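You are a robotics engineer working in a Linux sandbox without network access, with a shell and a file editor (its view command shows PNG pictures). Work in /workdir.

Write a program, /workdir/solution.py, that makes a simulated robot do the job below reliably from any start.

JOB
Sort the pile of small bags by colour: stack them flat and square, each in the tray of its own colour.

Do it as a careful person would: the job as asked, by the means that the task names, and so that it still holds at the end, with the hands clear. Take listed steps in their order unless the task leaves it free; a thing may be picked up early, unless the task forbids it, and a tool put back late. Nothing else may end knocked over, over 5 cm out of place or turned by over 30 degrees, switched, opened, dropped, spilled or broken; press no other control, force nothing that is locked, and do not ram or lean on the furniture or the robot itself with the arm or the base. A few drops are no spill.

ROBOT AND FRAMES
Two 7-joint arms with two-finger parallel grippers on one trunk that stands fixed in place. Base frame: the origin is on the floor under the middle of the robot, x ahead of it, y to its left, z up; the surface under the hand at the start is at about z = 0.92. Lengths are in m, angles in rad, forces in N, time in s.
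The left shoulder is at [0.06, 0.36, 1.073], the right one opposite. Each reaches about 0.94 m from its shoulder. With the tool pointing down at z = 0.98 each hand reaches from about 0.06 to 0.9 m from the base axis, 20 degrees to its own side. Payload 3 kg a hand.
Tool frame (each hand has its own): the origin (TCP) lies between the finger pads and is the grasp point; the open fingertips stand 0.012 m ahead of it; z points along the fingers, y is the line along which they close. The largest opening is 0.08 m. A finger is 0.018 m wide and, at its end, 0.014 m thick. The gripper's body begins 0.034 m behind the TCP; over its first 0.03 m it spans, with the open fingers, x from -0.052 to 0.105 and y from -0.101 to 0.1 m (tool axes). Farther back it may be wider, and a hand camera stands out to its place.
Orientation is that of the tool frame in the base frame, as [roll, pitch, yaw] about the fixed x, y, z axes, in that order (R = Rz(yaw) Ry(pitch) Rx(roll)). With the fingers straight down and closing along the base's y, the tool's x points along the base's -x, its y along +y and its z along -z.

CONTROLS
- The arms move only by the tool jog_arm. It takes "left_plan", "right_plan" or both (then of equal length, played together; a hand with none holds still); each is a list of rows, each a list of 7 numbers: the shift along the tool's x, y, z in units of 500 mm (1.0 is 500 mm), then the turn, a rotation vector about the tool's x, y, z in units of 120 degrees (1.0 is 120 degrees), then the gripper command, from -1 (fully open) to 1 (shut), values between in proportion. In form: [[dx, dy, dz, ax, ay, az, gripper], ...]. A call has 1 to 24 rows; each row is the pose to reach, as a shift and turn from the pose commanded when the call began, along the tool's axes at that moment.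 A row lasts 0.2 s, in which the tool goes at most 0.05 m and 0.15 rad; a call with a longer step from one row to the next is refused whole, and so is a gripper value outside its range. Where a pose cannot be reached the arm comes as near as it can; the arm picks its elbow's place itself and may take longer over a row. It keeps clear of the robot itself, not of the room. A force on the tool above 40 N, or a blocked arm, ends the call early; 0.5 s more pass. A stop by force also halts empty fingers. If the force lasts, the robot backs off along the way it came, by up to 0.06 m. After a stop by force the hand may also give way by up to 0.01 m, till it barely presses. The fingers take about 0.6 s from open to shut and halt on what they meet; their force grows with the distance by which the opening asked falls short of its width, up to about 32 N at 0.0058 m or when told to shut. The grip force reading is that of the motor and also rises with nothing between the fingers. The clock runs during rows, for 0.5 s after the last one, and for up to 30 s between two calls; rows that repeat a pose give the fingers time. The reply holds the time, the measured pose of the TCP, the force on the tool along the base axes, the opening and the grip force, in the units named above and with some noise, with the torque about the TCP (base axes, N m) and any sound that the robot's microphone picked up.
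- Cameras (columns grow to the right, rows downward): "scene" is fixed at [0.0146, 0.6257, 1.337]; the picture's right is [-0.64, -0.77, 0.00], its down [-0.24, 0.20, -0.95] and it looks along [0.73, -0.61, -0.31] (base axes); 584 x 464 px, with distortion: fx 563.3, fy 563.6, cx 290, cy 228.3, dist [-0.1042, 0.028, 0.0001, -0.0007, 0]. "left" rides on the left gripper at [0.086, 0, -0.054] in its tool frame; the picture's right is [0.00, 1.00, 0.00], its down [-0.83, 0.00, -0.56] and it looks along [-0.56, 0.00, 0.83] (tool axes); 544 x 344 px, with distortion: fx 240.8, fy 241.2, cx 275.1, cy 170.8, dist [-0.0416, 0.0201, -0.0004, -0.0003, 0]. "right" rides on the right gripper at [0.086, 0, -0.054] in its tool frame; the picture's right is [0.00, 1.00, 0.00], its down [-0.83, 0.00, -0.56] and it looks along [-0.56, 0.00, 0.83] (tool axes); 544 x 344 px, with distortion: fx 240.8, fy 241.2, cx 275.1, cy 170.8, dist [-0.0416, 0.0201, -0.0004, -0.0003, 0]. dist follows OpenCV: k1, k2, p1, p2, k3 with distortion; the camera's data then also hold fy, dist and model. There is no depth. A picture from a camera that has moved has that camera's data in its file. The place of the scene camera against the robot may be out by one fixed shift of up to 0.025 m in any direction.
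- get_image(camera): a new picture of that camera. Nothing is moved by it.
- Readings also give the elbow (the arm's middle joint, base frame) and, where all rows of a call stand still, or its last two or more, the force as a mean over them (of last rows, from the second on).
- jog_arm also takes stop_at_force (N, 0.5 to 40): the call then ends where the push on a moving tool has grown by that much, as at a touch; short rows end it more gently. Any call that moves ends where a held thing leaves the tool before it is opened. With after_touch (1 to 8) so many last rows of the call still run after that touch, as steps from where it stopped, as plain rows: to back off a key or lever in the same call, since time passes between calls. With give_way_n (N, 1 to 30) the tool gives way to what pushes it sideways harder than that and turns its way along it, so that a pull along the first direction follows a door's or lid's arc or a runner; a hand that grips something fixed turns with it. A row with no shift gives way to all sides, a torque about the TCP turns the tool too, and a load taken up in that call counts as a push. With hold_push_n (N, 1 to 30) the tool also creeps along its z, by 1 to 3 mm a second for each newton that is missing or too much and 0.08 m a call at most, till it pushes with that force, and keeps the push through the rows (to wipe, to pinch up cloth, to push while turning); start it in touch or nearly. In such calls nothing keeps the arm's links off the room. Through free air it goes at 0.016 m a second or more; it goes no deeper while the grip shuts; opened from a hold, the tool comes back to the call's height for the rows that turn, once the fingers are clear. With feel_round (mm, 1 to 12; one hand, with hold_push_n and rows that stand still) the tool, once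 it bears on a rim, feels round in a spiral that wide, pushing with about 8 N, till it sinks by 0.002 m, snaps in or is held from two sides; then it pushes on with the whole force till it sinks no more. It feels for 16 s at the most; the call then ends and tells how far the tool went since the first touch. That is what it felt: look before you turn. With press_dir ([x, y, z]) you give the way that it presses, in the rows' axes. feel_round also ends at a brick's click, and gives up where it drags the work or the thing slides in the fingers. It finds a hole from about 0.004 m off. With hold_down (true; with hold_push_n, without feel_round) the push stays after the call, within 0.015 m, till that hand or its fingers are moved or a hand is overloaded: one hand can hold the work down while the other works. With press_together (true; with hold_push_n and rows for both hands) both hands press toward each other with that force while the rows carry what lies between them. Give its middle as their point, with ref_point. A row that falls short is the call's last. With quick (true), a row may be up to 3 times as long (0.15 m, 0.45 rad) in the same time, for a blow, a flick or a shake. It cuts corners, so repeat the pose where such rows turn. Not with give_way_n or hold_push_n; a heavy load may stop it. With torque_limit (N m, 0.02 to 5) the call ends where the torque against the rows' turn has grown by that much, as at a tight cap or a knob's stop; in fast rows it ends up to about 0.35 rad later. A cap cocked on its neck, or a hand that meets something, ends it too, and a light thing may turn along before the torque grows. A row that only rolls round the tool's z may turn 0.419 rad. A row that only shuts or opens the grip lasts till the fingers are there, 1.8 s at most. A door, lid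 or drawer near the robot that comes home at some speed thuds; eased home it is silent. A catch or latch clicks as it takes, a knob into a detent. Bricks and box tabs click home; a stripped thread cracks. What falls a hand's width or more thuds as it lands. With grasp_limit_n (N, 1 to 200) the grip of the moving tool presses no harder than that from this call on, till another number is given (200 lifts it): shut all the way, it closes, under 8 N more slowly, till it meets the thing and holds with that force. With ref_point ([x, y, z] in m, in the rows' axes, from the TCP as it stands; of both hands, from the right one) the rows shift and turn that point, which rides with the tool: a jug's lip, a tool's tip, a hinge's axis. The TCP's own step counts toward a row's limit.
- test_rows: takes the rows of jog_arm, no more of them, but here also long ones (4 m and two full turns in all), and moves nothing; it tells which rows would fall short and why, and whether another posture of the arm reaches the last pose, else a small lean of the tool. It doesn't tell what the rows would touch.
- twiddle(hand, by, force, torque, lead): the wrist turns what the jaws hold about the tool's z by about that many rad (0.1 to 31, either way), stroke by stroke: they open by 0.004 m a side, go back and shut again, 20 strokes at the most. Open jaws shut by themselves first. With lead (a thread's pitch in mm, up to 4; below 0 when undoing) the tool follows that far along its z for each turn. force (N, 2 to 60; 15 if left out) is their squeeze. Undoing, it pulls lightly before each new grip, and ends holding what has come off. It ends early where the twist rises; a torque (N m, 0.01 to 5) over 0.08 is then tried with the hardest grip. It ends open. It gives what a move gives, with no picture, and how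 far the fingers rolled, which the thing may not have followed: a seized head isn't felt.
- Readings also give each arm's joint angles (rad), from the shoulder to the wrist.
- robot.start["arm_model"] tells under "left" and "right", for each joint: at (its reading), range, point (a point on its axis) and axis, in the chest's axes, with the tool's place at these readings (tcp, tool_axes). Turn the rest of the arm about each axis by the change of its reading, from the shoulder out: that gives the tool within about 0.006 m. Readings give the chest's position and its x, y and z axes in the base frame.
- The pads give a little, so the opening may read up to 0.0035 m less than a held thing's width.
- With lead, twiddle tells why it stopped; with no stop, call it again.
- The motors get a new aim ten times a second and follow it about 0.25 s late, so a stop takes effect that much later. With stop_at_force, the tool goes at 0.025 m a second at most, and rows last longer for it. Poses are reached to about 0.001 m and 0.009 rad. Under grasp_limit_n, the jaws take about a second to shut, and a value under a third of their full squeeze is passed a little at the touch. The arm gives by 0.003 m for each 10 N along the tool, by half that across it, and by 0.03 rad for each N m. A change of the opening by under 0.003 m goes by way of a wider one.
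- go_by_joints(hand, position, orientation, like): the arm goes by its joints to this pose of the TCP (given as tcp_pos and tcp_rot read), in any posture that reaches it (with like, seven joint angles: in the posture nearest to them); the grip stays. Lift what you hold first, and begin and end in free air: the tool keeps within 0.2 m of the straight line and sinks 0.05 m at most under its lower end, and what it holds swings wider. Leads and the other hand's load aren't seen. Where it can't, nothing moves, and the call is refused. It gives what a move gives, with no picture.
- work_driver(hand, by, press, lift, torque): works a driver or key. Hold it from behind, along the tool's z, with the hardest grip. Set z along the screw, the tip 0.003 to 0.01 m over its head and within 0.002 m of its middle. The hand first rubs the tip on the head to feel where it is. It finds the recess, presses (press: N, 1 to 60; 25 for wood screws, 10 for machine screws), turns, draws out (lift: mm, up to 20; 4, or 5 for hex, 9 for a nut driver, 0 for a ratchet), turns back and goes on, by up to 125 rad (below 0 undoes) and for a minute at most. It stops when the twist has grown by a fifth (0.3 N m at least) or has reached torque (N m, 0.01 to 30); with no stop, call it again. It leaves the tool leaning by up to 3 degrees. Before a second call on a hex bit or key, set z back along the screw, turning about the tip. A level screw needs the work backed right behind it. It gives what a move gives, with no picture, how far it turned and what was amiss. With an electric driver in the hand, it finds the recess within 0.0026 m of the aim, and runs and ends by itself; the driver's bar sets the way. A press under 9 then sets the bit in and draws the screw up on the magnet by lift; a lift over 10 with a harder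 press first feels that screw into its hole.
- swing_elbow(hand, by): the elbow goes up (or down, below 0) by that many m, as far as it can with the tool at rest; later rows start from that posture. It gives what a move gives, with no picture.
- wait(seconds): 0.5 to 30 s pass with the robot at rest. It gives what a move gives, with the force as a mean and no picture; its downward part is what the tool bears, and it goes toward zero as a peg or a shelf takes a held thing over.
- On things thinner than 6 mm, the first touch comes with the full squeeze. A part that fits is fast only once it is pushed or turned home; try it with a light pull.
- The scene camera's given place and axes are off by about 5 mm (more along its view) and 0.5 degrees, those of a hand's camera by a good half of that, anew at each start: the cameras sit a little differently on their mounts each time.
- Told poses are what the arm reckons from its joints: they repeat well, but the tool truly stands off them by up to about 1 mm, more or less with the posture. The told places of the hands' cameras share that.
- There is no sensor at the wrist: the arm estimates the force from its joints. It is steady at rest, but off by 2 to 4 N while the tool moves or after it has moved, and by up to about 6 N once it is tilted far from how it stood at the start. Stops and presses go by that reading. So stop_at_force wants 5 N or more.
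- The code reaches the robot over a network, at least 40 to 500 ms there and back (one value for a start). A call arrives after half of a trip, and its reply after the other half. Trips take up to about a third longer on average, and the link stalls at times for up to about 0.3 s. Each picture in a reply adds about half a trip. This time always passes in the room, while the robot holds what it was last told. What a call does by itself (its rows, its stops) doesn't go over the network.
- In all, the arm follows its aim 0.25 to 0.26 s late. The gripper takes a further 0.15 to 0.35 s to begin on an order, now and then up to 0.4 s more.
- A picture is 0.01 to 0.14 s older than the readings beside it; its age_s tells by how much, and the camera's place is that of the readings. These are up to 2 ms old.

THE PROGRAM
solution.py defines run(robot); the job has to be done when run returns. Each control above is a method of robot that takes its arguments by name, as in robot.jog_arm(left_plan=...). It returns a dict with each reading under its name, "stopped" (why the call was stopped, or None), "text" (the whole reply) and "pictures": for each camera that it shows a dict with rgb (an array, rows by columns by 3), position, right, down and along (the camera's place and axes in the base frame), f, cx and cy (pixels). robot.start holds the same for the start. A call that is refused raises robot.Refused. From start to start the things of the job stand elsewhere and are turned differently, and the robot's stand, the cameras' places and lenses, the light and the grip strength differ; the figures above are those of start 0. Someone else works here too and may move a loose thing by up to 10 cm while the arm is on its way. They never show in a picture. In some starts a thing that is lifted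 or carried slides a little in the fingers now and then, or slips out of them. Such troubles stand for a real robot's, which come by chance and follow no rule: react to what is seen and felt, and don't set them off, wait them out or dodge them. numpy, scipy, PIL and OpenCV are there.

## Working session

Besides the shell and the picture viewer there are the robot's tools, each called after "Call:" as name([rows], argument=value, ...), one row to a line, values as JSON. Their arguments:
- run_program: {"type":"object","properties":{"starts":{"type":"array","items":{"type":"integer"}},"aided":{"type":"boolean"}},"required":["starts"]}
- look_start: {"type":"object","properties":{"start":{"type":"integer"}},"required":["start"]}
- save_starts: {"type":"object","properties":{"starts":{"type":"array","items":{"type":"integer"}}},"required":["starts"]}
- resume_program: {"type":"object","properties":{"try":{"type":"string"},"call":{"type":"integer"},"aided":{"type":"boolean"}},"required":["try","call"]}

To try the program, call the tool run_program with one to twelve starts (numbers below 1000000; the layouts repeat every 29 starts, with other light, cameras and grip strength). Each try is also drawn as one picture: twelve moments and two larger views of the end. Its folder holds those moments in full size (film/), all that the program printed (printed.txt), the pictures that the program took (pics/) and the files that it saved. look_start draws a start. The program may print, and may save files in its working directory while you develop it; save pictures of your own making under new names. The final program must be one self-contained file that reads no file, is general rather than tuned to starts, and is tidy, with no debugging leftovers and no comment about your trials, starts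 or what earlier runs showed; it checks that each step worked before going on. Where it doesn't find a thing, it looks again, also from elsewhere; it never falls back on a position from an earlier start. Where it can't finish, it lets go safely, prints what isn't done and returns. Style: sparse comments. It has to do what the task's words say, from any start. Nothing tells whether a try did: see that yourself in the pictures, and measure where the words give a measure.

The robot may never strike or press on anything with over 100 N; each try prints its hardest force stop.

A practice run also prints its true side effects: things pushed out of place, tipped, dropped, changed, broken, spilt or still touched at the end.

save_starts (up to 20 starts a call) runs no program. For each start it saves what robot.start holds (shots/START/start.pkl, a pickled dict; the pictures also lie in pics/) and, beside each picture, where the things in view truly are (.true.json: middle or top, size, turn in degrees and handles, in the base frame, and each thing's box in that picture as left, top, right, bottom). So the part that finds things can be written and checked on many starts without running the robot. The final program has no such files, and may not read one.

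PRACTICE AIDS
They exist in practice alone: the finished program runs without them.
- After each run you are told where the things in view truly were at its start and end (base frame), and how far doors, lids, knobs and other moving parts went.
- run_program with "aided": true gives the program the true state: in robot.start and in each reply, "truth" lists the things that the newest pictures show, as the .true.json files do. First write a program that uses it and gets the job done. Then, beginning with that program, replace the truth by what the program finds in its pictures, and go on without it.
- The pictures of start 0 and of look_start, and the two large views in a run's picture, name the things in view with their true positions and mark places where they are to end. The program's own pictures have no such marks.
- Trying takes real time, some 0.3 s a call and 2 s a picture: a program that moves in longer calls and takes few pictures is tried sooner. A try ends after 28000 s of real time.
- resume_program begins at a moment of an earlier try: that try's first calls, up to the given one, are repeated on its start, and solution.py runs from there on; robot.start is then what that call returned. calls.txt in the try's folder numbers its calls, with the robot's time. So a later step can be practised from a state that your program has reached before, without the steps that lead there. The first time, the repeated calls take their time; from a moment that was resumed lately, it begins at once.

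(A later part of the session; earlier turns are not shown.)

Call:
run_program(starts=[270,289,277,285,274,263])

```text
start 270: the program ran to its end; ended at 457 s after 185 calls; force stops 0; side effects: none; picture: runs/041_start270/film.png
truly, at the start (base frame, m): small blue bag middle [0.55, 0.073, 0.951], its own corners [[0.421, 0.105, 0.95], [0.474, -0.035, 0.95], [0.661, 0.035, 0.95], [0.609, 0.175, 0.95]], 100% lying open; small blue bag middle [0.546, 0.082, 0.957], its own corners [[0.418, 0.116, 0.957], [0.468, -0.025, 0.956], [0.656, 0.042, 0.956], [0.606, 0.183, 0.956]], 100% lying open; small blue bag middle [0.549, 0.07, 0.959], its own corners [[0.424, 0.112, 0.959], [0.464, -0.032, 0.958], [0.657, 0.022, 0.958], [0.616, 0.167, 0.958]], 100% lying open; small blue bag middle [0.551, 0.072, 0.967], its own corners [[0.425, 0.112, 0.967], [0.468, -0.031, 0.966], [0.659, 0.026, 0.966], [0.616, 0.17, 0.966]], 100% lying open; small red bag middle [0.543, 0.085, 0.953], its own corners [[0.413, 0.109, 0.952], [0.473, -0.028, 0.952], [0.656, 0.052, 0.952], [0.596, 0.19, 0.952]], 100% lying open; small red bag middle [0.548, 0.082, 0.961], its own corners [[0.42, 0.117, 0.961], [0.47, -0.025, 0.96], [0.659, 0.042, 0.96], [0.609, 0.183, 0.96]], 100% lying open; small red bag middle [0.547, 0.084, 0.965], its own corners [[0.419, 0.119, 0.964], [0.468, -0.023, 0.965], [0.657, 0.043, 0.964], [0.607, 0.185, 0.964]], 100% lying open; small red bag middle [0.549, 0.071, 0.971], its own corners [[0.424, 0.114, 0.971], [0.463, -0.03, 0.971], [0.656, 0.022, 0.97], [0.617, 0.167, 0.97]], 100% lying open; small green bag middle [0.547, 0.073, 0.955], its own corners [[0.416, 0.097, 0.954], [0.477, -0.04, 0.954], [0.66, 0.041, 0.954], [0.599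, 0.178, 0.954]], 100% lying open; small green bag middle [0.551, 0.071, 0.963], its own corners [[0.42, 0.095, 0.963], [0.482, -0.042, 0.962], [0.664, 0.04, 0.962], [0.603, 0.177, 0.962]], 100% lying open; small green bag middle [0.55, 0.082, 0.969], its own corners [[0.424, 0.125, 0.969], [0.465, -0.019, 0.969], [0.657, 0.035, 0.968], [0.617, 0.179, 0.968]], 100% lying open; blue tray middle [0.827, 0.026, 0.928], turned -90.0 degrees; red tray middle [0.833, -0.169, 0.928], turned -89.0 degrees; green tray middle [0.827, 0.213, 0.928], turned -90.0 degrees; flask cup middle [0.7, -0.33, 1.152], turned -70.0 degrees; vacuum flask middle [0.7, -0.33, 1.046], turned -70.0 degrees
truly, at the end (base frame, m): small blue bag middle [0.835, 0.028, 0.931], its own corners [[0.725, 0.101, 0.931], [0.727, -0.049, 0.931], [0.927, -0.046, 0.931], [0.925, 0.104, 0.931]], 100% lying open; small blue bag middle [0.837, 0.027, 0.929], its own corners [[0.728, 0.102, 0.929], [0.727, -0.048, 0.929], [0.927, -0.049, 0.929], [0.928, 0.101, 0.929]], 100% lying open; small blue bag middle [0.836, 0.028, 0.927], its own corners [[0.726, 0.103, 0.927], [0.727, -0.047, 0.927], [0.927, -0.047, 0.927], [0.926, 0.103, 0.927]], 100% lying open; small blue bag middle [0.837, 0.028, 0.925], its own corners [[0.726, 0.101, 0.925], [0.728, -0.049, 0.925], [0.928, -0.046, 0.925], [0.926, 0.104, 0.925]], 100% lying open; small red bag middle [0.842, -0.168, 0.931], its own corners [[0.731, -0.095, 0.931], [0.734, -0.245, 0.931], [0.934, -0.24, 0.931], [0.931, -0.091, 0.931]], 100% lying open; small red bag middle [0.841, -0.168, 0.929], its own corners [[0.73, -0.095, 0.929], [0.734, -0.245, 0.929], [0.934, -0.241, 0.929], [0.93, -0.091, 0.929]], 100% lying open; small red bag middle [0.841, -0.167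, 0.927], its own corners [[0.731, -0.093, 0.927], [0.733, -0.243, 0.927], [0.933, -0.241, 0.927], [0.931, -0.091, 0.927]], 100% lying open; small red bag middle [0.844, -0.169, 0.925], its own corners [[0.734, -0.096, 0.925], [0.736, -0.246, 0.925], [0.936, -0.242, 0.925], [0.934, -0.092, 0.925]], 100% lying open; small green bag middle [0.836, 0.212, 0.929], its own corners [[0.727, 0.288, 0.929], [0.725, 0.138, 0.929], [0.925, 0.135, 0.929], [0.927, 0.285, 0.929]], 100% lying open; small green bag middle [0.837, 0.214, 0.927], its own corners [[0.727, 0.289, 0.927], [0.727, 0.139, 0.927], [0.927, 0.139, 0.927], [0.927, 0.289, 0.927]], 100% lying open; small green bag middle [0.837, 0.214, 0.925], its own corners [[0.727, 0.288, 0.925], [0.729, 0.138, 0.925], [0.929, 0.14, 0.925], [0.927, 0.29, 0.925]], 100% lying open; blue tray middle [0.827, 0.026, 0.928], turned -90.0 degrees; red tray middle [0.833, -0.169, 0.928], turned -89.0 degrees; green tray middle [0.827, 0.213, 0.928], turned -90.0 degrees; flask cup middle [0.7, -0.33, 1.152], turned -70.0 degrees; red memory card middle [0.564, 0.405, 0.944], turned -90.0 degrees
truly, parts that move: stationery drawer slides from 0 (shut) to 250 (open) mm: 0 at the start, 0 to 0 on the way, 0 at the end

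start 289: the program ran to its end; ended at 461 s after 190 calls; force stops 0; side effects: none; picture: runs/041_start289/film.png
truly, at the start (base frame, m): small blue bag middle [0.506, 0.044, 0.951], its own corners [[0.397, 0.12, 0.95], [0.396, -0.03, 0.95], [0.596, -0.031, 0.95], [0.597, 0.119, 0.95]], 100% lying open; small blue bag middle [0.505, 0.054, 0.957], its own corners [[0.398, 0.131, 0.957], [0.394, -0.019, 0.956], [0.594, -0.023, 0.956], [0.597, 0.127, 0.956]], 100% lying open; small blue bag middle [0.504, 0.041, 0.959], its own corners [[0.402, 0.125, 0.959], [0.389, -0.024, 0.958], [0.588, -0.041, 0.958], [0.601, 0.108, 0.958]], 100% lying open; small blue bag middle [0.507, 0.043, 0.967], its own corners [[0.403, 0.125, 0.967], [0.393, -0.025, 0.966], [0.592, -0.038, 0.966], [0.602, 0.111, 0.966]], 100% lying open; small red bag middle [0.504, 0.057, 0.953], its own corners [[0.39, 0.126, 0.952], [0.398, -0.023, 0.952], [0.598, -0.013, 0.952], [0.59, 0.137, 0.952]], 100% lying open; small red bag middle [0.508, 0.053, 0.961], its own corners [[0.4, 0.131, 0.961], [0.397, -0.019, 0.96], [0.597, -0.024, 0.96], [0.6, 0.126, 0.96]], 100% lying open; small red bag middle [0.507, 0.056, 0.965], its own corners [[0.399, 0.133, 0.964], [0.396, -0.016, 0.965], [0.596, -0.022, 0.964], [0.599, 0.128, 0.964]], 100% lying open; small red bag middle [0.504, 0.042, 0.971], its own corners [[0.403, 0.127, 0.971], [0.388, -0.022, 0.971], [0.587, -0.041, 0.97], [0.602, 0.108, 0.97]], 100% lying open; small green bag middle [0.503, 0.045, 0.955], its own corners [[0.39, 0.114, 0.954], [0.398, -0.036, 0.954], [0.598, -0.025, 0.954], [0.59, 0.125, 0.954]], 100% lying open; small green bag middle [0.507, 0.042, 0.963], its own corners [[0.393, 0.11, 0.963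], [0.402, -0.039, 0.962], [0.601, -0.027, 0.962], [0.592, 0.122, 0.962]], 100% lying open; small green bag middle [0.509, 0.053, 0.969], its own corners [[0.407, 0.137, 0.969], [0.394, -0.012, 0.969], [0.593, -0.03, 0.968], [0.606, 0.119, 0.968]], 100% lying open; blue tray middle [0.777, 0.026, 0.928], turned -90.0 degrees; red tray middle [0.777, -0.161, 0.928], turned -90.0 degrees; green tray middle [0.777, 0.213, 0.928], turned -90.0 degrees; orange battery middle [0.564, 0.405, 0.952], turned -90.0 degrees; red memory card middle [0.514, 0.405, 0.944], turned -90.0 degrees
truly, at the end (base frame, m): small blue bag middle [0.785, 0.026, 0.931], its own corners [[0.676, 0.102, 0.931], [0.675, -0.048, 0.931], [0.875, -0.049, 0.931], [0.876, 0.101, 0.931]], 100% lying open; small blue bag middle [0.785, 0.027, 0.929], its own corners [[0.675, 0.102, 0.929], [0.676, -0.048, 0.929], [0.876, -0.047, 0.929], [0.875, 0.103, 0.929]], 100% lying open; small blue bag middle [0.787, 0.024, 0.927], its own corners [[0.678, 0.1, 0.927], [0.677, -0.05, 0.927], [0.877, -0.052, 0.927], [0.878, 0.098, 0.927]], 100% lying open; small blue bag middle [0.786, 0.027, 0.925], its own corners [[0.677, 0.102, 0.925], [0.676, -0.047, 0.925], [0.876, -0.048, 0.925], [0.877, 0.102, 0.925]], 100% lying open; small red bag middle [0.785, -0.162, 0.931], its own corners [[0.675, -0.087, 0.931], [0.676, -0.237, 0.931], [0.876, -0.236, 0.931], [0.875, -0.086, 0.931]], 100% lying open; small red bag middle [0.786, -0.161, 0.929], its own corners [[0.676, -0.087, 0.929], [0.677, -0.237, 0.929], [0.876, -0.236, 0.929], [0.876, -0.086, 0.929]], 100% lying open; small red bag middle [0.786, -0.161, 0.927], its own corners [[0.676, -0.086, 0.927], [0.677, -0.236, 0.927], [0.876, -0.235, 0.927],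 [0.876, -0.085, 0.927]], 100% lying open; small red bag middle [0.787, -0.162, 0.925], its own corners [[0.677, -0.087, 0.925], [0.677, -0.237, 0.925], [0.877, -0.238, 0.925], [0.877, -0.088, 0.925]], 100% lying open; small green bag middle [0.787, 0.212, 0.929], its own corners [[0.678, 0.288, 0.929], [0.677, 0.138, 0.929], [0.877, 0.137, 0.929], [0.878, 0.287, 0.929]], 100% lying open; small green bag middle [0.786, 0.213, 0.927], its own corners [[0.676, 0.288, 0.927], [0.676, 0.138, 0.927], [0.876, 0.139, 0.927], [0.876, 0.289, 0.927]], 100% lying open; small green bag middle [0.785, 0.213, 0.925], its own corners [[0.676, 0.288, 0.925], [0.676, 0.138, 0.925], [0.876, 0.138, 0.925], [0.876, 0.288, 0.925]], 100% lying open; blue tray middle [0.777, 0.026, 0.928], turned -90.0 degrees; red tray middle [0.777, -0.161, 0.928], turned -90.0 degrees; green tray middle [0.777, 0.213, 0.928], turned -90.0 degrees; flask cup middle [0.65, -0.33, 1.152], turned -70.0 degrees; red memory card middle [0.514, 0.405, 0.944], turned -90.0 degrees

start 277: the program ran to its end; ended at 500 s after 198 calls; force stops 0; side effects: none; picture: runs/041_start277/film.png
truly, at the start (base frame, m): small blue bag middle [0.527, 0.132, 0.951], its own corners [[0.452, 0.241, 0.95], [0.398, 0.101, 0.95], [0.585, 0.029, 0.95], [0.639, 0.169, 0.95]], 100% lying open; small blue bag middle [0.53, 0.141, 0.957], its own corners [[0.457, 0.252, 0.957], [0.4, 0.113, 0.956], [0.586, 0.038, 0.956], [0.642, 0.177, 0.956]], 100% lying open; small blue bag middle [0.524, 0.13, 0.959], its own corners [[0.458, 0.245, 0.959], [0.393, 0.11, 0.958], [0.573, 0.023, 0.958], [0.639, 0.158, 0.958]], 100% lying open; small blue bag middle [0.527, 0.13, 0.967], its own corners [[0.459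, 0.244, 0.967], [0.396, 0.108, 0.966], [0.578, 0.024, 0.966], [0.641, 0.16, 0.966]], 100% lying open; small red bag middle [0.529, 0.145, 0.953], its own corners [[0.448, 0.25, 0.952], [0.402, 0.107, 0.952], [0.593, 0.046, 0.952], [0.639, 0.188, 0.952]], 100% lying open; small red bag middle [0.532, 0.14, 0.961], its own corners [[0.459, 0.25, 0.961], [0.402, 0.111, 0.96], [0.588, 0.036, 0.96], [0.644, 0.175, 0.96]], 100% lying open; small red bag middle [0.532, 0.142, 0.965], its own corners [[0.459, 0.253, 0.964], [0.402, 0.114, 0.965], [0.587, 0.038, 0.964], [0.644, 0.177, 0.964]], 100% lying open; small red bag middle [0.525, 0.13, 0.971], its own corners [[0.46, 0.246, 0.971], [0.393, 0.112, 0.971], [0.573, 0.023, 0.97], [0.639, 0.157, 0.97]], 100% lying open; small green bag middle [0.525, 0.134, 0.955], its own corners [[0.443, 0.238, 0.954], [0.398, 0.095, 0.954], [0.588, 0.035, 0.954], [0.634, 0.178, 0.954]], 100% lying open; small green bag middle [0.527, 0.13, 0.963], its own corners [[0.445, 0.234, 0.963], [0.4, 0.091, 0.962], [0.591, 0.031, 0.962], [0.635, 0.174, 0.962]], 100% lying open; small green bag middle [0.533, 0.138, 0.969], its own corners [[0.467, 0.254, 0.969], [0.402, 0.119, 0.969], [0.582, 0.032, 0.968], [0.647, 0.166, 0.968]], 100% lying open; blue tray middle [0.827, 0.126, 0.928], turned -90.0 degrees; red tray middle [0.827, -0.061, 0.928], turned -90.0 degrees; green tray middle [0.827, 0.313, 0.928], turned -90.0 degrees; flask cup middle [0.7, -0.23, 1.152], turned -70.0 degrees; red memory card middle [0.564, 0.505, 0.944], turned -90.0 degrees
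truly, at the end (base frame, m): small blue bag middle [0.836, 0.129, 0.931], its own corners [[0.726, 0.202, 0.931], [0.727, 0.052, 0.931], [0.927, 0.055, 0.931], [0.926, 0.205, 0.931]], 100% lying open; small blue bag middle [0.835, 0.128, 0.929], its own corners [[0.726, 0.202, 0.929], [0.726, 0.052, 0.929], [0.926, 0.053, 0.929], [0.926, 0.203, 0.929]], 100% lying open; small blue bag middle [0.835, 0.128, 0.927], its own corners [[0.725, 0.201, 0.927], [0.727, 0.051, 0.927], [0.927, 0.054, 0.927], [0.925, 0.204, 0.927]], 100% lying open; small blue bag middle [0.836, 0.129, 0.925], its own corners [[0.725, 0.201, 0.925], [0.728, 0.051, 0.925], [0.928, 0.056, 0.925], [0.925, 0.206, 0.925]], 100% lying open; small red bag middle [0.838, -0.062, 0.931], its own corners [[0.728, 0.014, 0.931], [0.728, -0.136, 0.931], [0.928, -0.137, 0.931], [0.928, 0.013, 0.931]], 100% lying open; small red bag middle [0.838, -0.063, 0.929], its own corners [[0.728, 0.012, 0.929], [0.728, -0.138, 0.929], [0.928, -0.138, 0.929], [0.928, 0.012, 0.929]], 100% lying open; small red bag middle [0.837, -0.063, 0.927], its own corners [[0.728, 0.013, 0.927], [0.727, -0.137, 0.927], [0.927, -0.138, 0.927], [0.928, 0.012, 0.927]], 100% lying open; small red bag middle [0.838, -0.062, 0.925], its own corners [[0.729, 0.013, 0.925], [0.729, -0.137, 0.925], [0.929, -0.137, 0.925], [0.929, 0.013, 0.925]], 100% lying open; small green bag middle [0.837, 0.314, 0.929], its own corners [[0.727, 0.389, 0.929], [0.727, 0.239, 0.929], [0.927, 0.239, 0.929], [0.927, 0.389, 0.929]], 100% lying open; small green bag middle [0.837, 0.313, 0.927], its own corners [[0.728, 0.39, 0.927], [0.726, 0.24, 0.927], [0.926, 0.237, 0.927], [0.928, 0.387, 0.927]], 100% lying open; small green bag middle [0.836, 0.313,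 0.925], its own corners [[0.726, 0.387, 0.925], [0.728, 0.237, 0.925], [0.928, 0.239, 0.925], [0.926, 0.388, 0.925]], 100% lying open; blue tray middle [0.827, 0.126, 0.928], turned -90.0 degrees; red tray middle [0.827, -0.061, 0.928], turned -90.0 degrees; green tray middle [0.827, 0.313, 0.928], turned -90.0 degrees; red memory card middle [0.564, 0.505, 0.944], turned -90.0 degrees; orange battery middle [0.614, 0.505, 0.952], turned -90.0 degrees
truly, parts that move: stationery drawer slides from 0 (shut) to 250 (open) mm: 0 at the start, 0 to 0 on the way, 0 at the end

start 285: the program ran to its end; ended at 463 s after 188 calls; force stops 0; side effects: none; picture: runs/041_start285/film.png
truly, at the start (base frame, m): small blue bag middle [0.491, 0.111, 0.951], its own corners [[0.396, 0.204, 0.95], [0.37, 0.056, 0.95], [0.567, 0.022, 0.95], [0.593, 0.17, 0.95]], 100% lying open; small blue bag middle [0.492, 0.121, 0.957], its own corners [[0.398, 0.215, 0.957], [0.37, 0.068, 0.956], [0.567, 0.03, 0.956], [0.595, 0.178, 0.956]], 100% lying open; small blue bag middle [0.489, 0.109, 0.959], its own corners [[0.401, 0.209, 0.959], [0.364, 0.063, 0.958], [0.558, 0.013, 0.958], [0.595, 0.159, 0.958]], 100% lying open; small blue bag middle [0.491, 0.11, 0.967], its own corners [[0.403, 0.208, 0.967], [0.368, 0.062, 0.966], [0.562, 0.015, 0.966], [0.597, 0.161, 0.966]], 100% lying open; small red bag middle [0.491, 0.124, 0.953], its own corners [[0.39, 0.211, 0.952], [0.373, 0.062, 0.952], [0.572, 0.04, 0.952], [0.589, 0.189, 0.952]], 100% lying open; small red bag middle [0.494, 0.12, 0.961], its own corners [[0.4, 0.214, 0.961], [0.373, 0.067, 0.96], [0.569, 0.029, 0.96], [0.597, 0.177, 0.96]], 100% lying open; small red bag middle [0.494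, 0.122, 0.965], its own corners [[0.4, 0.217, 0.964], [0.372, 0.07, 0.965], [0.568, 0.031, 0.964], [0.597, 0.179, 0.964]], 100% lying open; small red bag middle [0.489, 0.109, 0.971], its own corners [[0.403, 0.21, 0.971], [0.364, 0.065, 0.971], [0.557, 0.013, 0.97], [0.596, 0.158, 0.97]], 100% lying open; small green bag middle [0.488, 0.112, 0.955], its own corners [[0.388, 0.199, 0.954], [0.371, 0.05, 0.954], [0.57, 0.028, 0.954], [0.587, 0.177, 0.954]], 100% lying open; small green bag middle [0.491, 0.109, 0.963], its own corners [[0.39, 0.195, 0.963], [0.374, 0.046, 0.962], [0.573, 0.025, 0.962], [0.589, 0.174, 0.962]], 100% lying open; small green bag middle [0.496, 0.119, 0.969], its own corners [[0.408, 0.219, 0.969], [0.371, 0.074, 0.969], [0.564, 0.024, 0.968], [0.602, 0.169, 0.968]], 100% lying open; blue tray middle [0.777, 0.026, 0.928], turned -90.0 degrees; red tray middle [0.777, -0.161, 0.928], turned -90.0 degrees; green tray middle [0.777, 0.213, 0.928], turned -90.0 degrees; flask cup middle [0.65, -0.33, 1.152], turned -70.0 degrees; orange battery middle [0.564, 0.405, 0.952], turned -90.0 degrees
truly, at the end (base frame, m): small blue bag middle [0.786, 0.027, 0.931], its own corners [[0.676, 0.101, 0.931], [0.677, -0.049, 0.931], [0.877, -0.048, 0.931], [0.876, 0.102, 0.931]], 100% lying open; small blue bag middle [0.786, 0.027, 0.929], its own corners [[0.676, 0.101, 0.929], [0.677, -0.049, 0.929], [0.877, -0.048, 0.929], [0.876, 0.102, 0.929]], 100% lying open; small blue bag middle [0.786, 0.028, 0.927], its own corners [[0.675, 0.101, 0.927], [0.678, -0.049, 0.927], [0.878, -0.046, 0.927], [0.875, 0.104, 0.927]], 100% lying open; small blue bag middle [0.788, 0.027, 0.925], its own corners [[0.678, 0.101, 0.925], [0.679, -0.048, 0.925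], [0.879, -0.048, 0.925], [0.878, 0.102, 0.925]], 100% lying open; small red bag middle [0.787, -0.161, 0.931], its own corners [[0.677, -0.087, 0.931], [0.678, -0.237, 0.931], [0.878, -0.236, 0.931], [0.877, -0.086, 0.931]], 100% lying open; small red bag middle [0.787, -0.16, 0.929], its own corners [[0.677, -0.086, 0.929], [0.678, -0.236, 0.929], [0.878, -0.234, 0.929], [0.877, -0.085, 0.929]], 100% lying open; small red bag middle [0.785, -0.161, 0.927], its own corners [[0.676, -0.086, 0.927], [0.676, -0.236, 0.927], [0.876, -0.236, 0.927], [0.876, -0.086, 0.927]], 100% lying open; small red bag middle [0.787, -0.161, 0.925], its own corners [[0.677, -0.086, 0.925], [0.678, -0.236, 0.925], [0.878, -0.236, 0.925], [0.877, -0.086, 0.925]], 100% lying open; small green bag middle [0.786, 0.214, 0.929], its own corners [[0.676, 0.288, 0.929], [0.676, 0.138, 0.929], [0.876, 0.139, 0.929], [0.876, 0.289, 0.929]], 100% lying open; small green bag middle [0.786, 0.213, 0.927], its own corners [[0.677, 0.288, 0.927], [0.677, 0.138, 0.927], [0.877, 0.138, 0.927], [0.877, 0.288, 0.927]], 100% lying open; small green bag middle [0.786, 0.212, 0.925], its own corners [[0.676, 0.286, 0.925], [0.677, 0.136, 0.925], [0.877, 0.137, 0.925], [0.876, 0.287, 0.925]], 100% lying open; blue tray middle [0.777, 0.026, 0.928], turned -90.0 degrees; red tray middle [0.777, -0.161, 0.928], turned -90.0 degrees; green tray middle [0.777, 0.213, 0.928], turned -90.0 degrees; flask cup middle [0.65, -0.33, 1.152], turned -70.0 degrees; red memory card middle [0.514, 0.405, 0.944], turned -90.0 degrees

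start 274: the program ran to its end; ended at 451 s after 189 calls; force stops 0; side effects: none; picture: runs/041_start274/film.png
truly, at the start (base frame, m): small blue bag middle [0.553, 0.15, 0.951], its own corners [[0.461, 0.245, 0.95], [0.431, 0.098, 0.95], [0.626, 0.058, 0.95], [0.657, 0.205, 0.95]], 100% lying open; small blue bag middle [0.554, 0.159, 0.957], its own corners [[0.464, 0.256, 0.957], [0.431, 0.11, 0.956], [0.626, 0.067, 0.956], [0.659, 0.213, 0.956]], 100% lying open; small blue bag middle [0.551, 0.147, 0.959], its own corners [[0.467, 0.25, 0.959], [0.424, 0.106, 0.958], [0.616, 0.05, 0.958], [0.658, 0.194, 0.958]], 100% lying open; small blue bag middle [0.553, 0.148, 0.967], its own corners [[0.468, 0.249, 0.967], [0.428, 0.105, 0.966], [0.621, 0.052, 0.966], [0.66, 0.196, 0.966]], 100% lying open; small red bag middle [0.553, 0.163, 0.953], its own corners [[0.456, 0.253, 0.952], [0.434, 0.105, 0.952], [0.632, 0.075, 0.952], [0.654, 0.224, 0.952]], 100% lying open; small red bag middle [0.556, 0.158, 0.961], its own corners [[0.466, 0.255, 0.961], [0.433, 0.109, 0.96], [0.628, 0.065, 0.96], [0.661, 0.212, 0.96]], 100% lying open; small red bag middle [0.556, 0.161, 0.965], its own corners [[0.466, 0.258, 0.964], [0.433, 0.112, 0.965], [0.628, 0.067, 0.964], [0.661, 0.214, 0.964]], 100% lying open; small red bag middle [0.551, 0.148, 0.971], its own corners [[0.468, 0.251, 0.971], [0.424, 0.108, 0.971], [0.616, 0.05, 0.97], [0.659, 0.193, 0.97]], 100% lying open; small green bag middle [0.55, 0.151, 0.955], its own corners [[0.453, 0.241, 0.954], [0.431, 0.092, 0.954], [0.629, 0.064, 0.954], [0.651, 0.212, 0.954]], 100% lying open; small green bag middle [0.553, 0.147, 0.963], its own corners [[0.455, 0.237, 0.963], [0.434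, 0.088, 0.962], [0.632, 0.061, 0.962], [0.653, 0.209, 0.962]], 100% lying open; small green bag middle [0.558, 0.157, 0.969], its own corners [[0.474, 0.26, 0.969], [0.432, 0.116, 0.969], [0.623, 0.06, 0.968], [0.666, 0.204, 0.968]], 100% lying open; blue tray middle [0.827, 0.076, 0.928], turned -90.0 degrees; red tray middle [0.827, -0.111, 0.928], turned -90.0 degrees; green tray middle [0.827, 0.263, 0.928], turned -90.0 degrees; flask cup middle [0.7, -0.28, 1.152], turned -70.0 degrees; vacuum flask middle [0.7, -0.28, 1.046], turned -70.0 degrees
truly, at the end (base frame, m): small blue bag middle [0.835, 0.075, 0.931], its own corners [[0.726, 0.151, 0.931], [0.726, 0.001, 0.931], [0.926, 0.0, 0.931], [0.926, 0.15, 0.931]], 100% lying open; small blue bag middle [0.836, 0.076, 0.929], its own corners [[0.727, 0.151, 0.929], [0.726, 0.001, 0.929], [0.926, 0.0, 0.929], [0.927, 0.15, 0.929]], 100% lying open; small blue bag middle [0.835, 0.079, 0.927], its own corners [[0.724, 0.152, 0.927], [0.727, 0.003, 0.927], [0.927, 0.006, 0.927], [0.924, 0.156, 0.927]], 100% lying open; small blue bag middle [0.835, 0.075, 0.925], its own corners [[0.725, 0.15, 0.925], [0.726, 0.0, 0.925], [0.926, 0.001, 0.925], [0.925, 0.15, 0.925]], 100% lying open; small red bag middle [0.838, -0.112, 0.931], its own corners [[0.729, -0.037, 0.931], [0.729, -0.187, 0.931], [0.929, -0.186, 0.931], [0.929, -0.037, 0.931]], 100% lying open; small red bag middle [0.837, -0.112, 0.929], its own corners [[0.728, -0.036, 0.929], [0.727, -0.186, 0.929], [0.927, -0.187, 0.929], [0.928, -0.037, 0.929]], 100% lying open; small red bag middle [0.836, -0.111, 0.927], its own corners [[0.727, -0.037, 0.927], [0.727, -0.187, 0.927], [0.927, -0.186, 0.927], [0.927, -0.036, 0.927]], 100% lying open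; small red bag middle [0.839, -0.113, 0.925], its own corners [[0.73, -0.038, 0.925], [0.73, -0.188, 0.925], [0.93, -0.188, 0.925], [0.93, -0.038, 0.925]], 100% lying open; small green bag middle [0.835, 0.262, 0.929], its own corners [[0.726, 0.338, 0.929], [0.725, 0.188, 0.929], [0.925, 0.187, 0.929], [0.926, 0.337, 0.929]], 100% lying open; small green bag middle [0.836, 0.263, 0.927], its own corners [[0.727, 0.338, 0.927], [0.727, 0.188, 0.927], [0.927, 0.188, 0.927], [0.927, 0.338, 0.927]], 100% lying open; small green bag middle [0.836, 0.264, 0.925], its own corners [[0.725, 0.338, 0.925], [0.727, 0.188, 0.925], [0.927, 0.191, 0.925], [0.925, 0.341, 0.925]], 100% lying open; blue tray middle [0.827, 0.076, 0.928], turned -90.0 degrees; red tray middle [0.827, -0.111, 0.928], turned -90.0 degrees; green tray middle [0.827, 0.263, 0.928], turned -90.0 degrees; red memory card middle [0.564, 0.455, 0.944], turned -90.0 degrees; flask cup middle [0.7, -0.28, 1.152], turned -70.0 degrees
truly, parts that move: stationery drawer slides from 0 (shut) to 250 (open) mm: 0 at the start, 0 to 0 on the way, 0 at the end

start 263: the program ran to its end; ended at 464 s after 185 calls; force stops 0; side effects: none; picture: runs/041_start263/film.png
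truly, at the start (base frame, m): small blue bag middle [0.565, 0.121, 0.951], its own corners [[0.5, 0.236, 0.95], [0.433, 0.102, 0.95], [0.613, 0.013, 0.95], [0.679, 0.147, 0.95]], 100% lying open; small blue bag middle [0.569, 0.13, 0.957], its own corners [[0.506, 0.247, 0.957], [0.437, 0.113, 0.956], [0.615, 0.022, 0.956], [0.683, 0.155, 0.956]], 100% lying open; small blue bag middle [0.562, 0.119, 0.959], its own corners [[0.507, 0.24, 0.959], [0.429, 0.111, 0.958], [0.601, 0.008, 0.958], [0.678, 0.136, 0.958]], 100% lying open; small blue bag middle [0.565, 0.119, 0.967], its own corners [[0.508, 0.239, 0.967], [0.433, 0.109, 0.966], [0.606, 0.009, 0.966], [0.681, 0.138, 0.966]], 100% lying open; small red bag middle [0.568, 0.133, 0.953], its own corners [[0.497, 0.245, 0.952], [0.438, 0.108, 0.952], [0.622, 0.029, 0.952], [0.681, 0.167, 0.952]], 100% lying open; small red bag middle [0.57, 0.128, 0.961], its own corners [[0.508, 0.245, 0.961], [0.439, 0.112, 0.96], [0.616, 0.02, 0.96], [0.685, 0.153, 0.96]], 100% lying open; small red bag middle [0.571, 0.131, 0.965], its own corners [[0.508, 0.248, 0.964], [0.439, 0.115, 0.965], [0.616, 0.022, 0.964], [0.686, 0.155, 0.964]], 100% lying open; small red bag middle [0.562, 0.119, 0.971], its own corners [[0.508, 0.241, 0.971], [0.43, 0.113, 0.971], [0.6, 0.008, 0.97], [0.679, 0.136, 0.97]], 100% lying open; small green bag middle [0.563, 0.123, 0.955], its own corners [[0.491, 0.234, 0.954], [0.433, 0.096, 0.954], [0.617, 0.018, 0.954], [0.675, 0.156, 0.954]], 100% lying open; small green bag middle [0.564, 0.119, 0.963], its own corners [[0.492, 0.23, 0.963], [0.434, 0.091, 0.962], [0.619, 0.014, 0.962], [0.677, 0.153, 0.962]], 100% lying open; small green bag middle [0.571, 0.127, 0.969], its own corners [[0.517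, 0.248, 0.969], [0.439, 0.119, 0.969], [0.61, 0.016, 0.968], [0.688, 0.144, 0.968]], 100% lying open; blue tray middle [0.827, -0.024, 0.928], turned -90.0 degrees; red tray middle [0.827, -0.211, 0.928], turned -90.0 degrees; green tray middle [0.827, 0.163, 0.928], turned -90.0 degrees; flask cup middle [0.7, -0.38, 1.152], turned -70.0 degrees; flat brown box middle [0.558, 0.129, 0.935], turned -117.0 degrees
truly, at the end (base frame, m): small blue bag middle [0.838, -0.025, 0.931], its own corners [[0.73, 0.051, 0.931], [0.728, -0.099, 0.931], [0.928, -0.101, 0.931], [0.93, 0.049, 0.931]], 100% lying open; small blue bag middle [0.839, -0.026, 0.929], its own corners [[0.73, 0.05, 0.929], [0.729, -0.1, 0.929], [0.929, -0.102, 0.929], [0.93, 0.048, 0.929]], 100% lying open; small blue bag middle [0.837, -0.024, 0.927], its own corners [[0.728, 0.051, 0.927], [0.728, -0.099, 0.927], [0.928, -0.099, 0.927], [0.928, 0.051, 0.927]], 100% lying open; small blue bag middle [0.839, -0.025, 0.925], its own corners [[0.73, 0.05, 0.925], [0.729, -0.1, 0.925], [0.929, -0.101, 0.925], [0.93, 0.049, 0.925]], 100% lying open; small red bag middle [0.839, -0.213, 0.931], its own corners [[0.731, -0.136, 0.931], [0.728, -0.286, 0.931], [0.928, -0.29, 0.931], [0.931, -0.14, 0.931]], 100% lying open; small red bag middle [0.84, -0.211, 0.929], its own corners [[0.731, -0.136, 0.929], [0.731, -0.286, 0.929], [0.931, -0.285, 0.929], [0.931, -0.135, 0.929]], 100% lying open; small red bag middle [0.84, -0.213, 0.927], its own corners [[0.731, -0.137, 0.927], [0.73, -0.287, 0.927], [0.93, -0.288, 0.927], [0.931, -0.138, 0.927]], 100% lying open; small red bag middle [0.84, -0.215, 0.925], its own corners [[0.732, -0.138, 0.925], [0.729, -0.288, 0.925], [0.929, -0.291, 0.925], [0.932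, -0.141, 0.925]], 100% lying open; small green bag middle [0.835, 0.163, 0.929], its own corners [[0.725, 0.238, 0.929], [0.725, 0.088, 0.929], [0.925, 0.089, 0.929], [0.925, 0.238, 0.929]], 100% lying open; small green bag middle [0.836, 0.164, 0.927], its own corners [[0.725, 0.238, 0.927], [0.728, 0.088, 0.927], [0.928, 0.091, 0.927], [0.925, 0.241, 0.927]], 100% lying open; blue tray middle [0.827, -0.024, 0.928], turned -90.0 degrees; red tray middle [0.827, -0.211, 0.928], turned -90.0 degrees; green tray middle [0.827, 0.163, 0.928], turned -90.0 degrees; flask cup middle [0.7, -0.38, 1.152], turned -70.0 degrees; grey lid middle [0.56, 0.445, 0.931], turned -90.0 degrees; red memory card middle [0.564, 0.355, 0.944], turned -90.0 degrees
truly, parts that move: stationery drawer slides from 0 (shut) to 250 (open) mm: 0 at the start, 0 to 0 on the way, 0 at the end
```

```bash
cd /workdir && cmp solution.py sol_v29_final.py && echo same && for d in runs/039_* runs/040_* runs/041_*; do echo -n "$(basename $d):$(wc -c < $d/printed.txt) "; done; echo; ls runs/041_start263/film; python3 - <<'EOF'
import glob
from PIL import Image, ImageDraw
ds = sorted(glob.glob('runs/039_*') + glob.glob('runs/040_*') + glob.glob('runs/041_*'))
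W = Image.new('RGB', (5 * 320, 4 * 254))
for k, d in enumerate(ds):
    fs = sorted(f for f in glob.glob(d + '/film/*') if f.endswith(('png', 'jpg')))
    fs = [f for f in fs if 'scene' in f] or fs
    i = Image.open(fs[-1]).convert('RGB').resize((320, 254), Image.LANCZOS); ImageDraw.Draw(i).text((3, 3), d[9:], fill='yellow')
    W.paste(i, (320 * (k % 5), 254 * (k // 5)))
W.save('v/m.png')
EOF
```

```text
same
039_start1012:0 039_start1018:0 039_start1044:0 039_start1049:0 039_start275:0 040_start268:0 040_start279:0 040_start281:0 040_start284:0 040_start286:0 040_start288:0 041_start263:0 041_start270:0 041_start274:0 041_start277:0 041_start285:0 041_start289:0 
00_0s.png
01_25s.png
02_47s.png
03_77s.png
04_98s.png
05_129s.png
06_160s.png
07_206s.png
08_250s.png
09_315s.png
10_374s.png
11_464s.png
```

View /workdir/v/m.png

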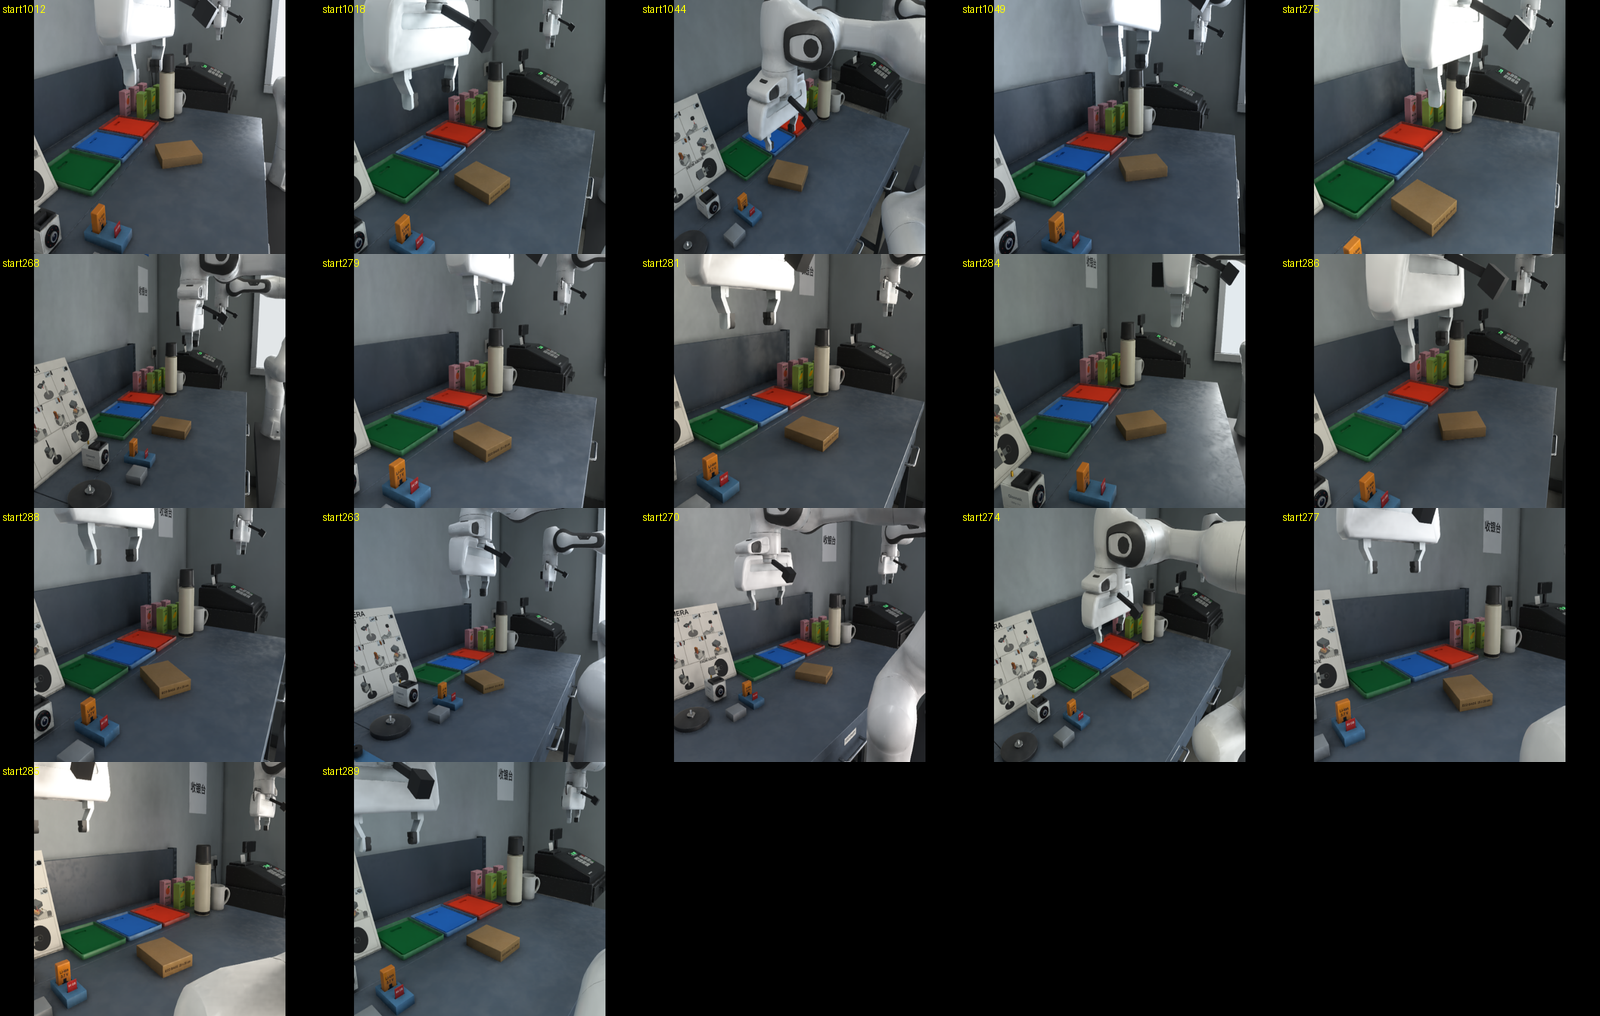

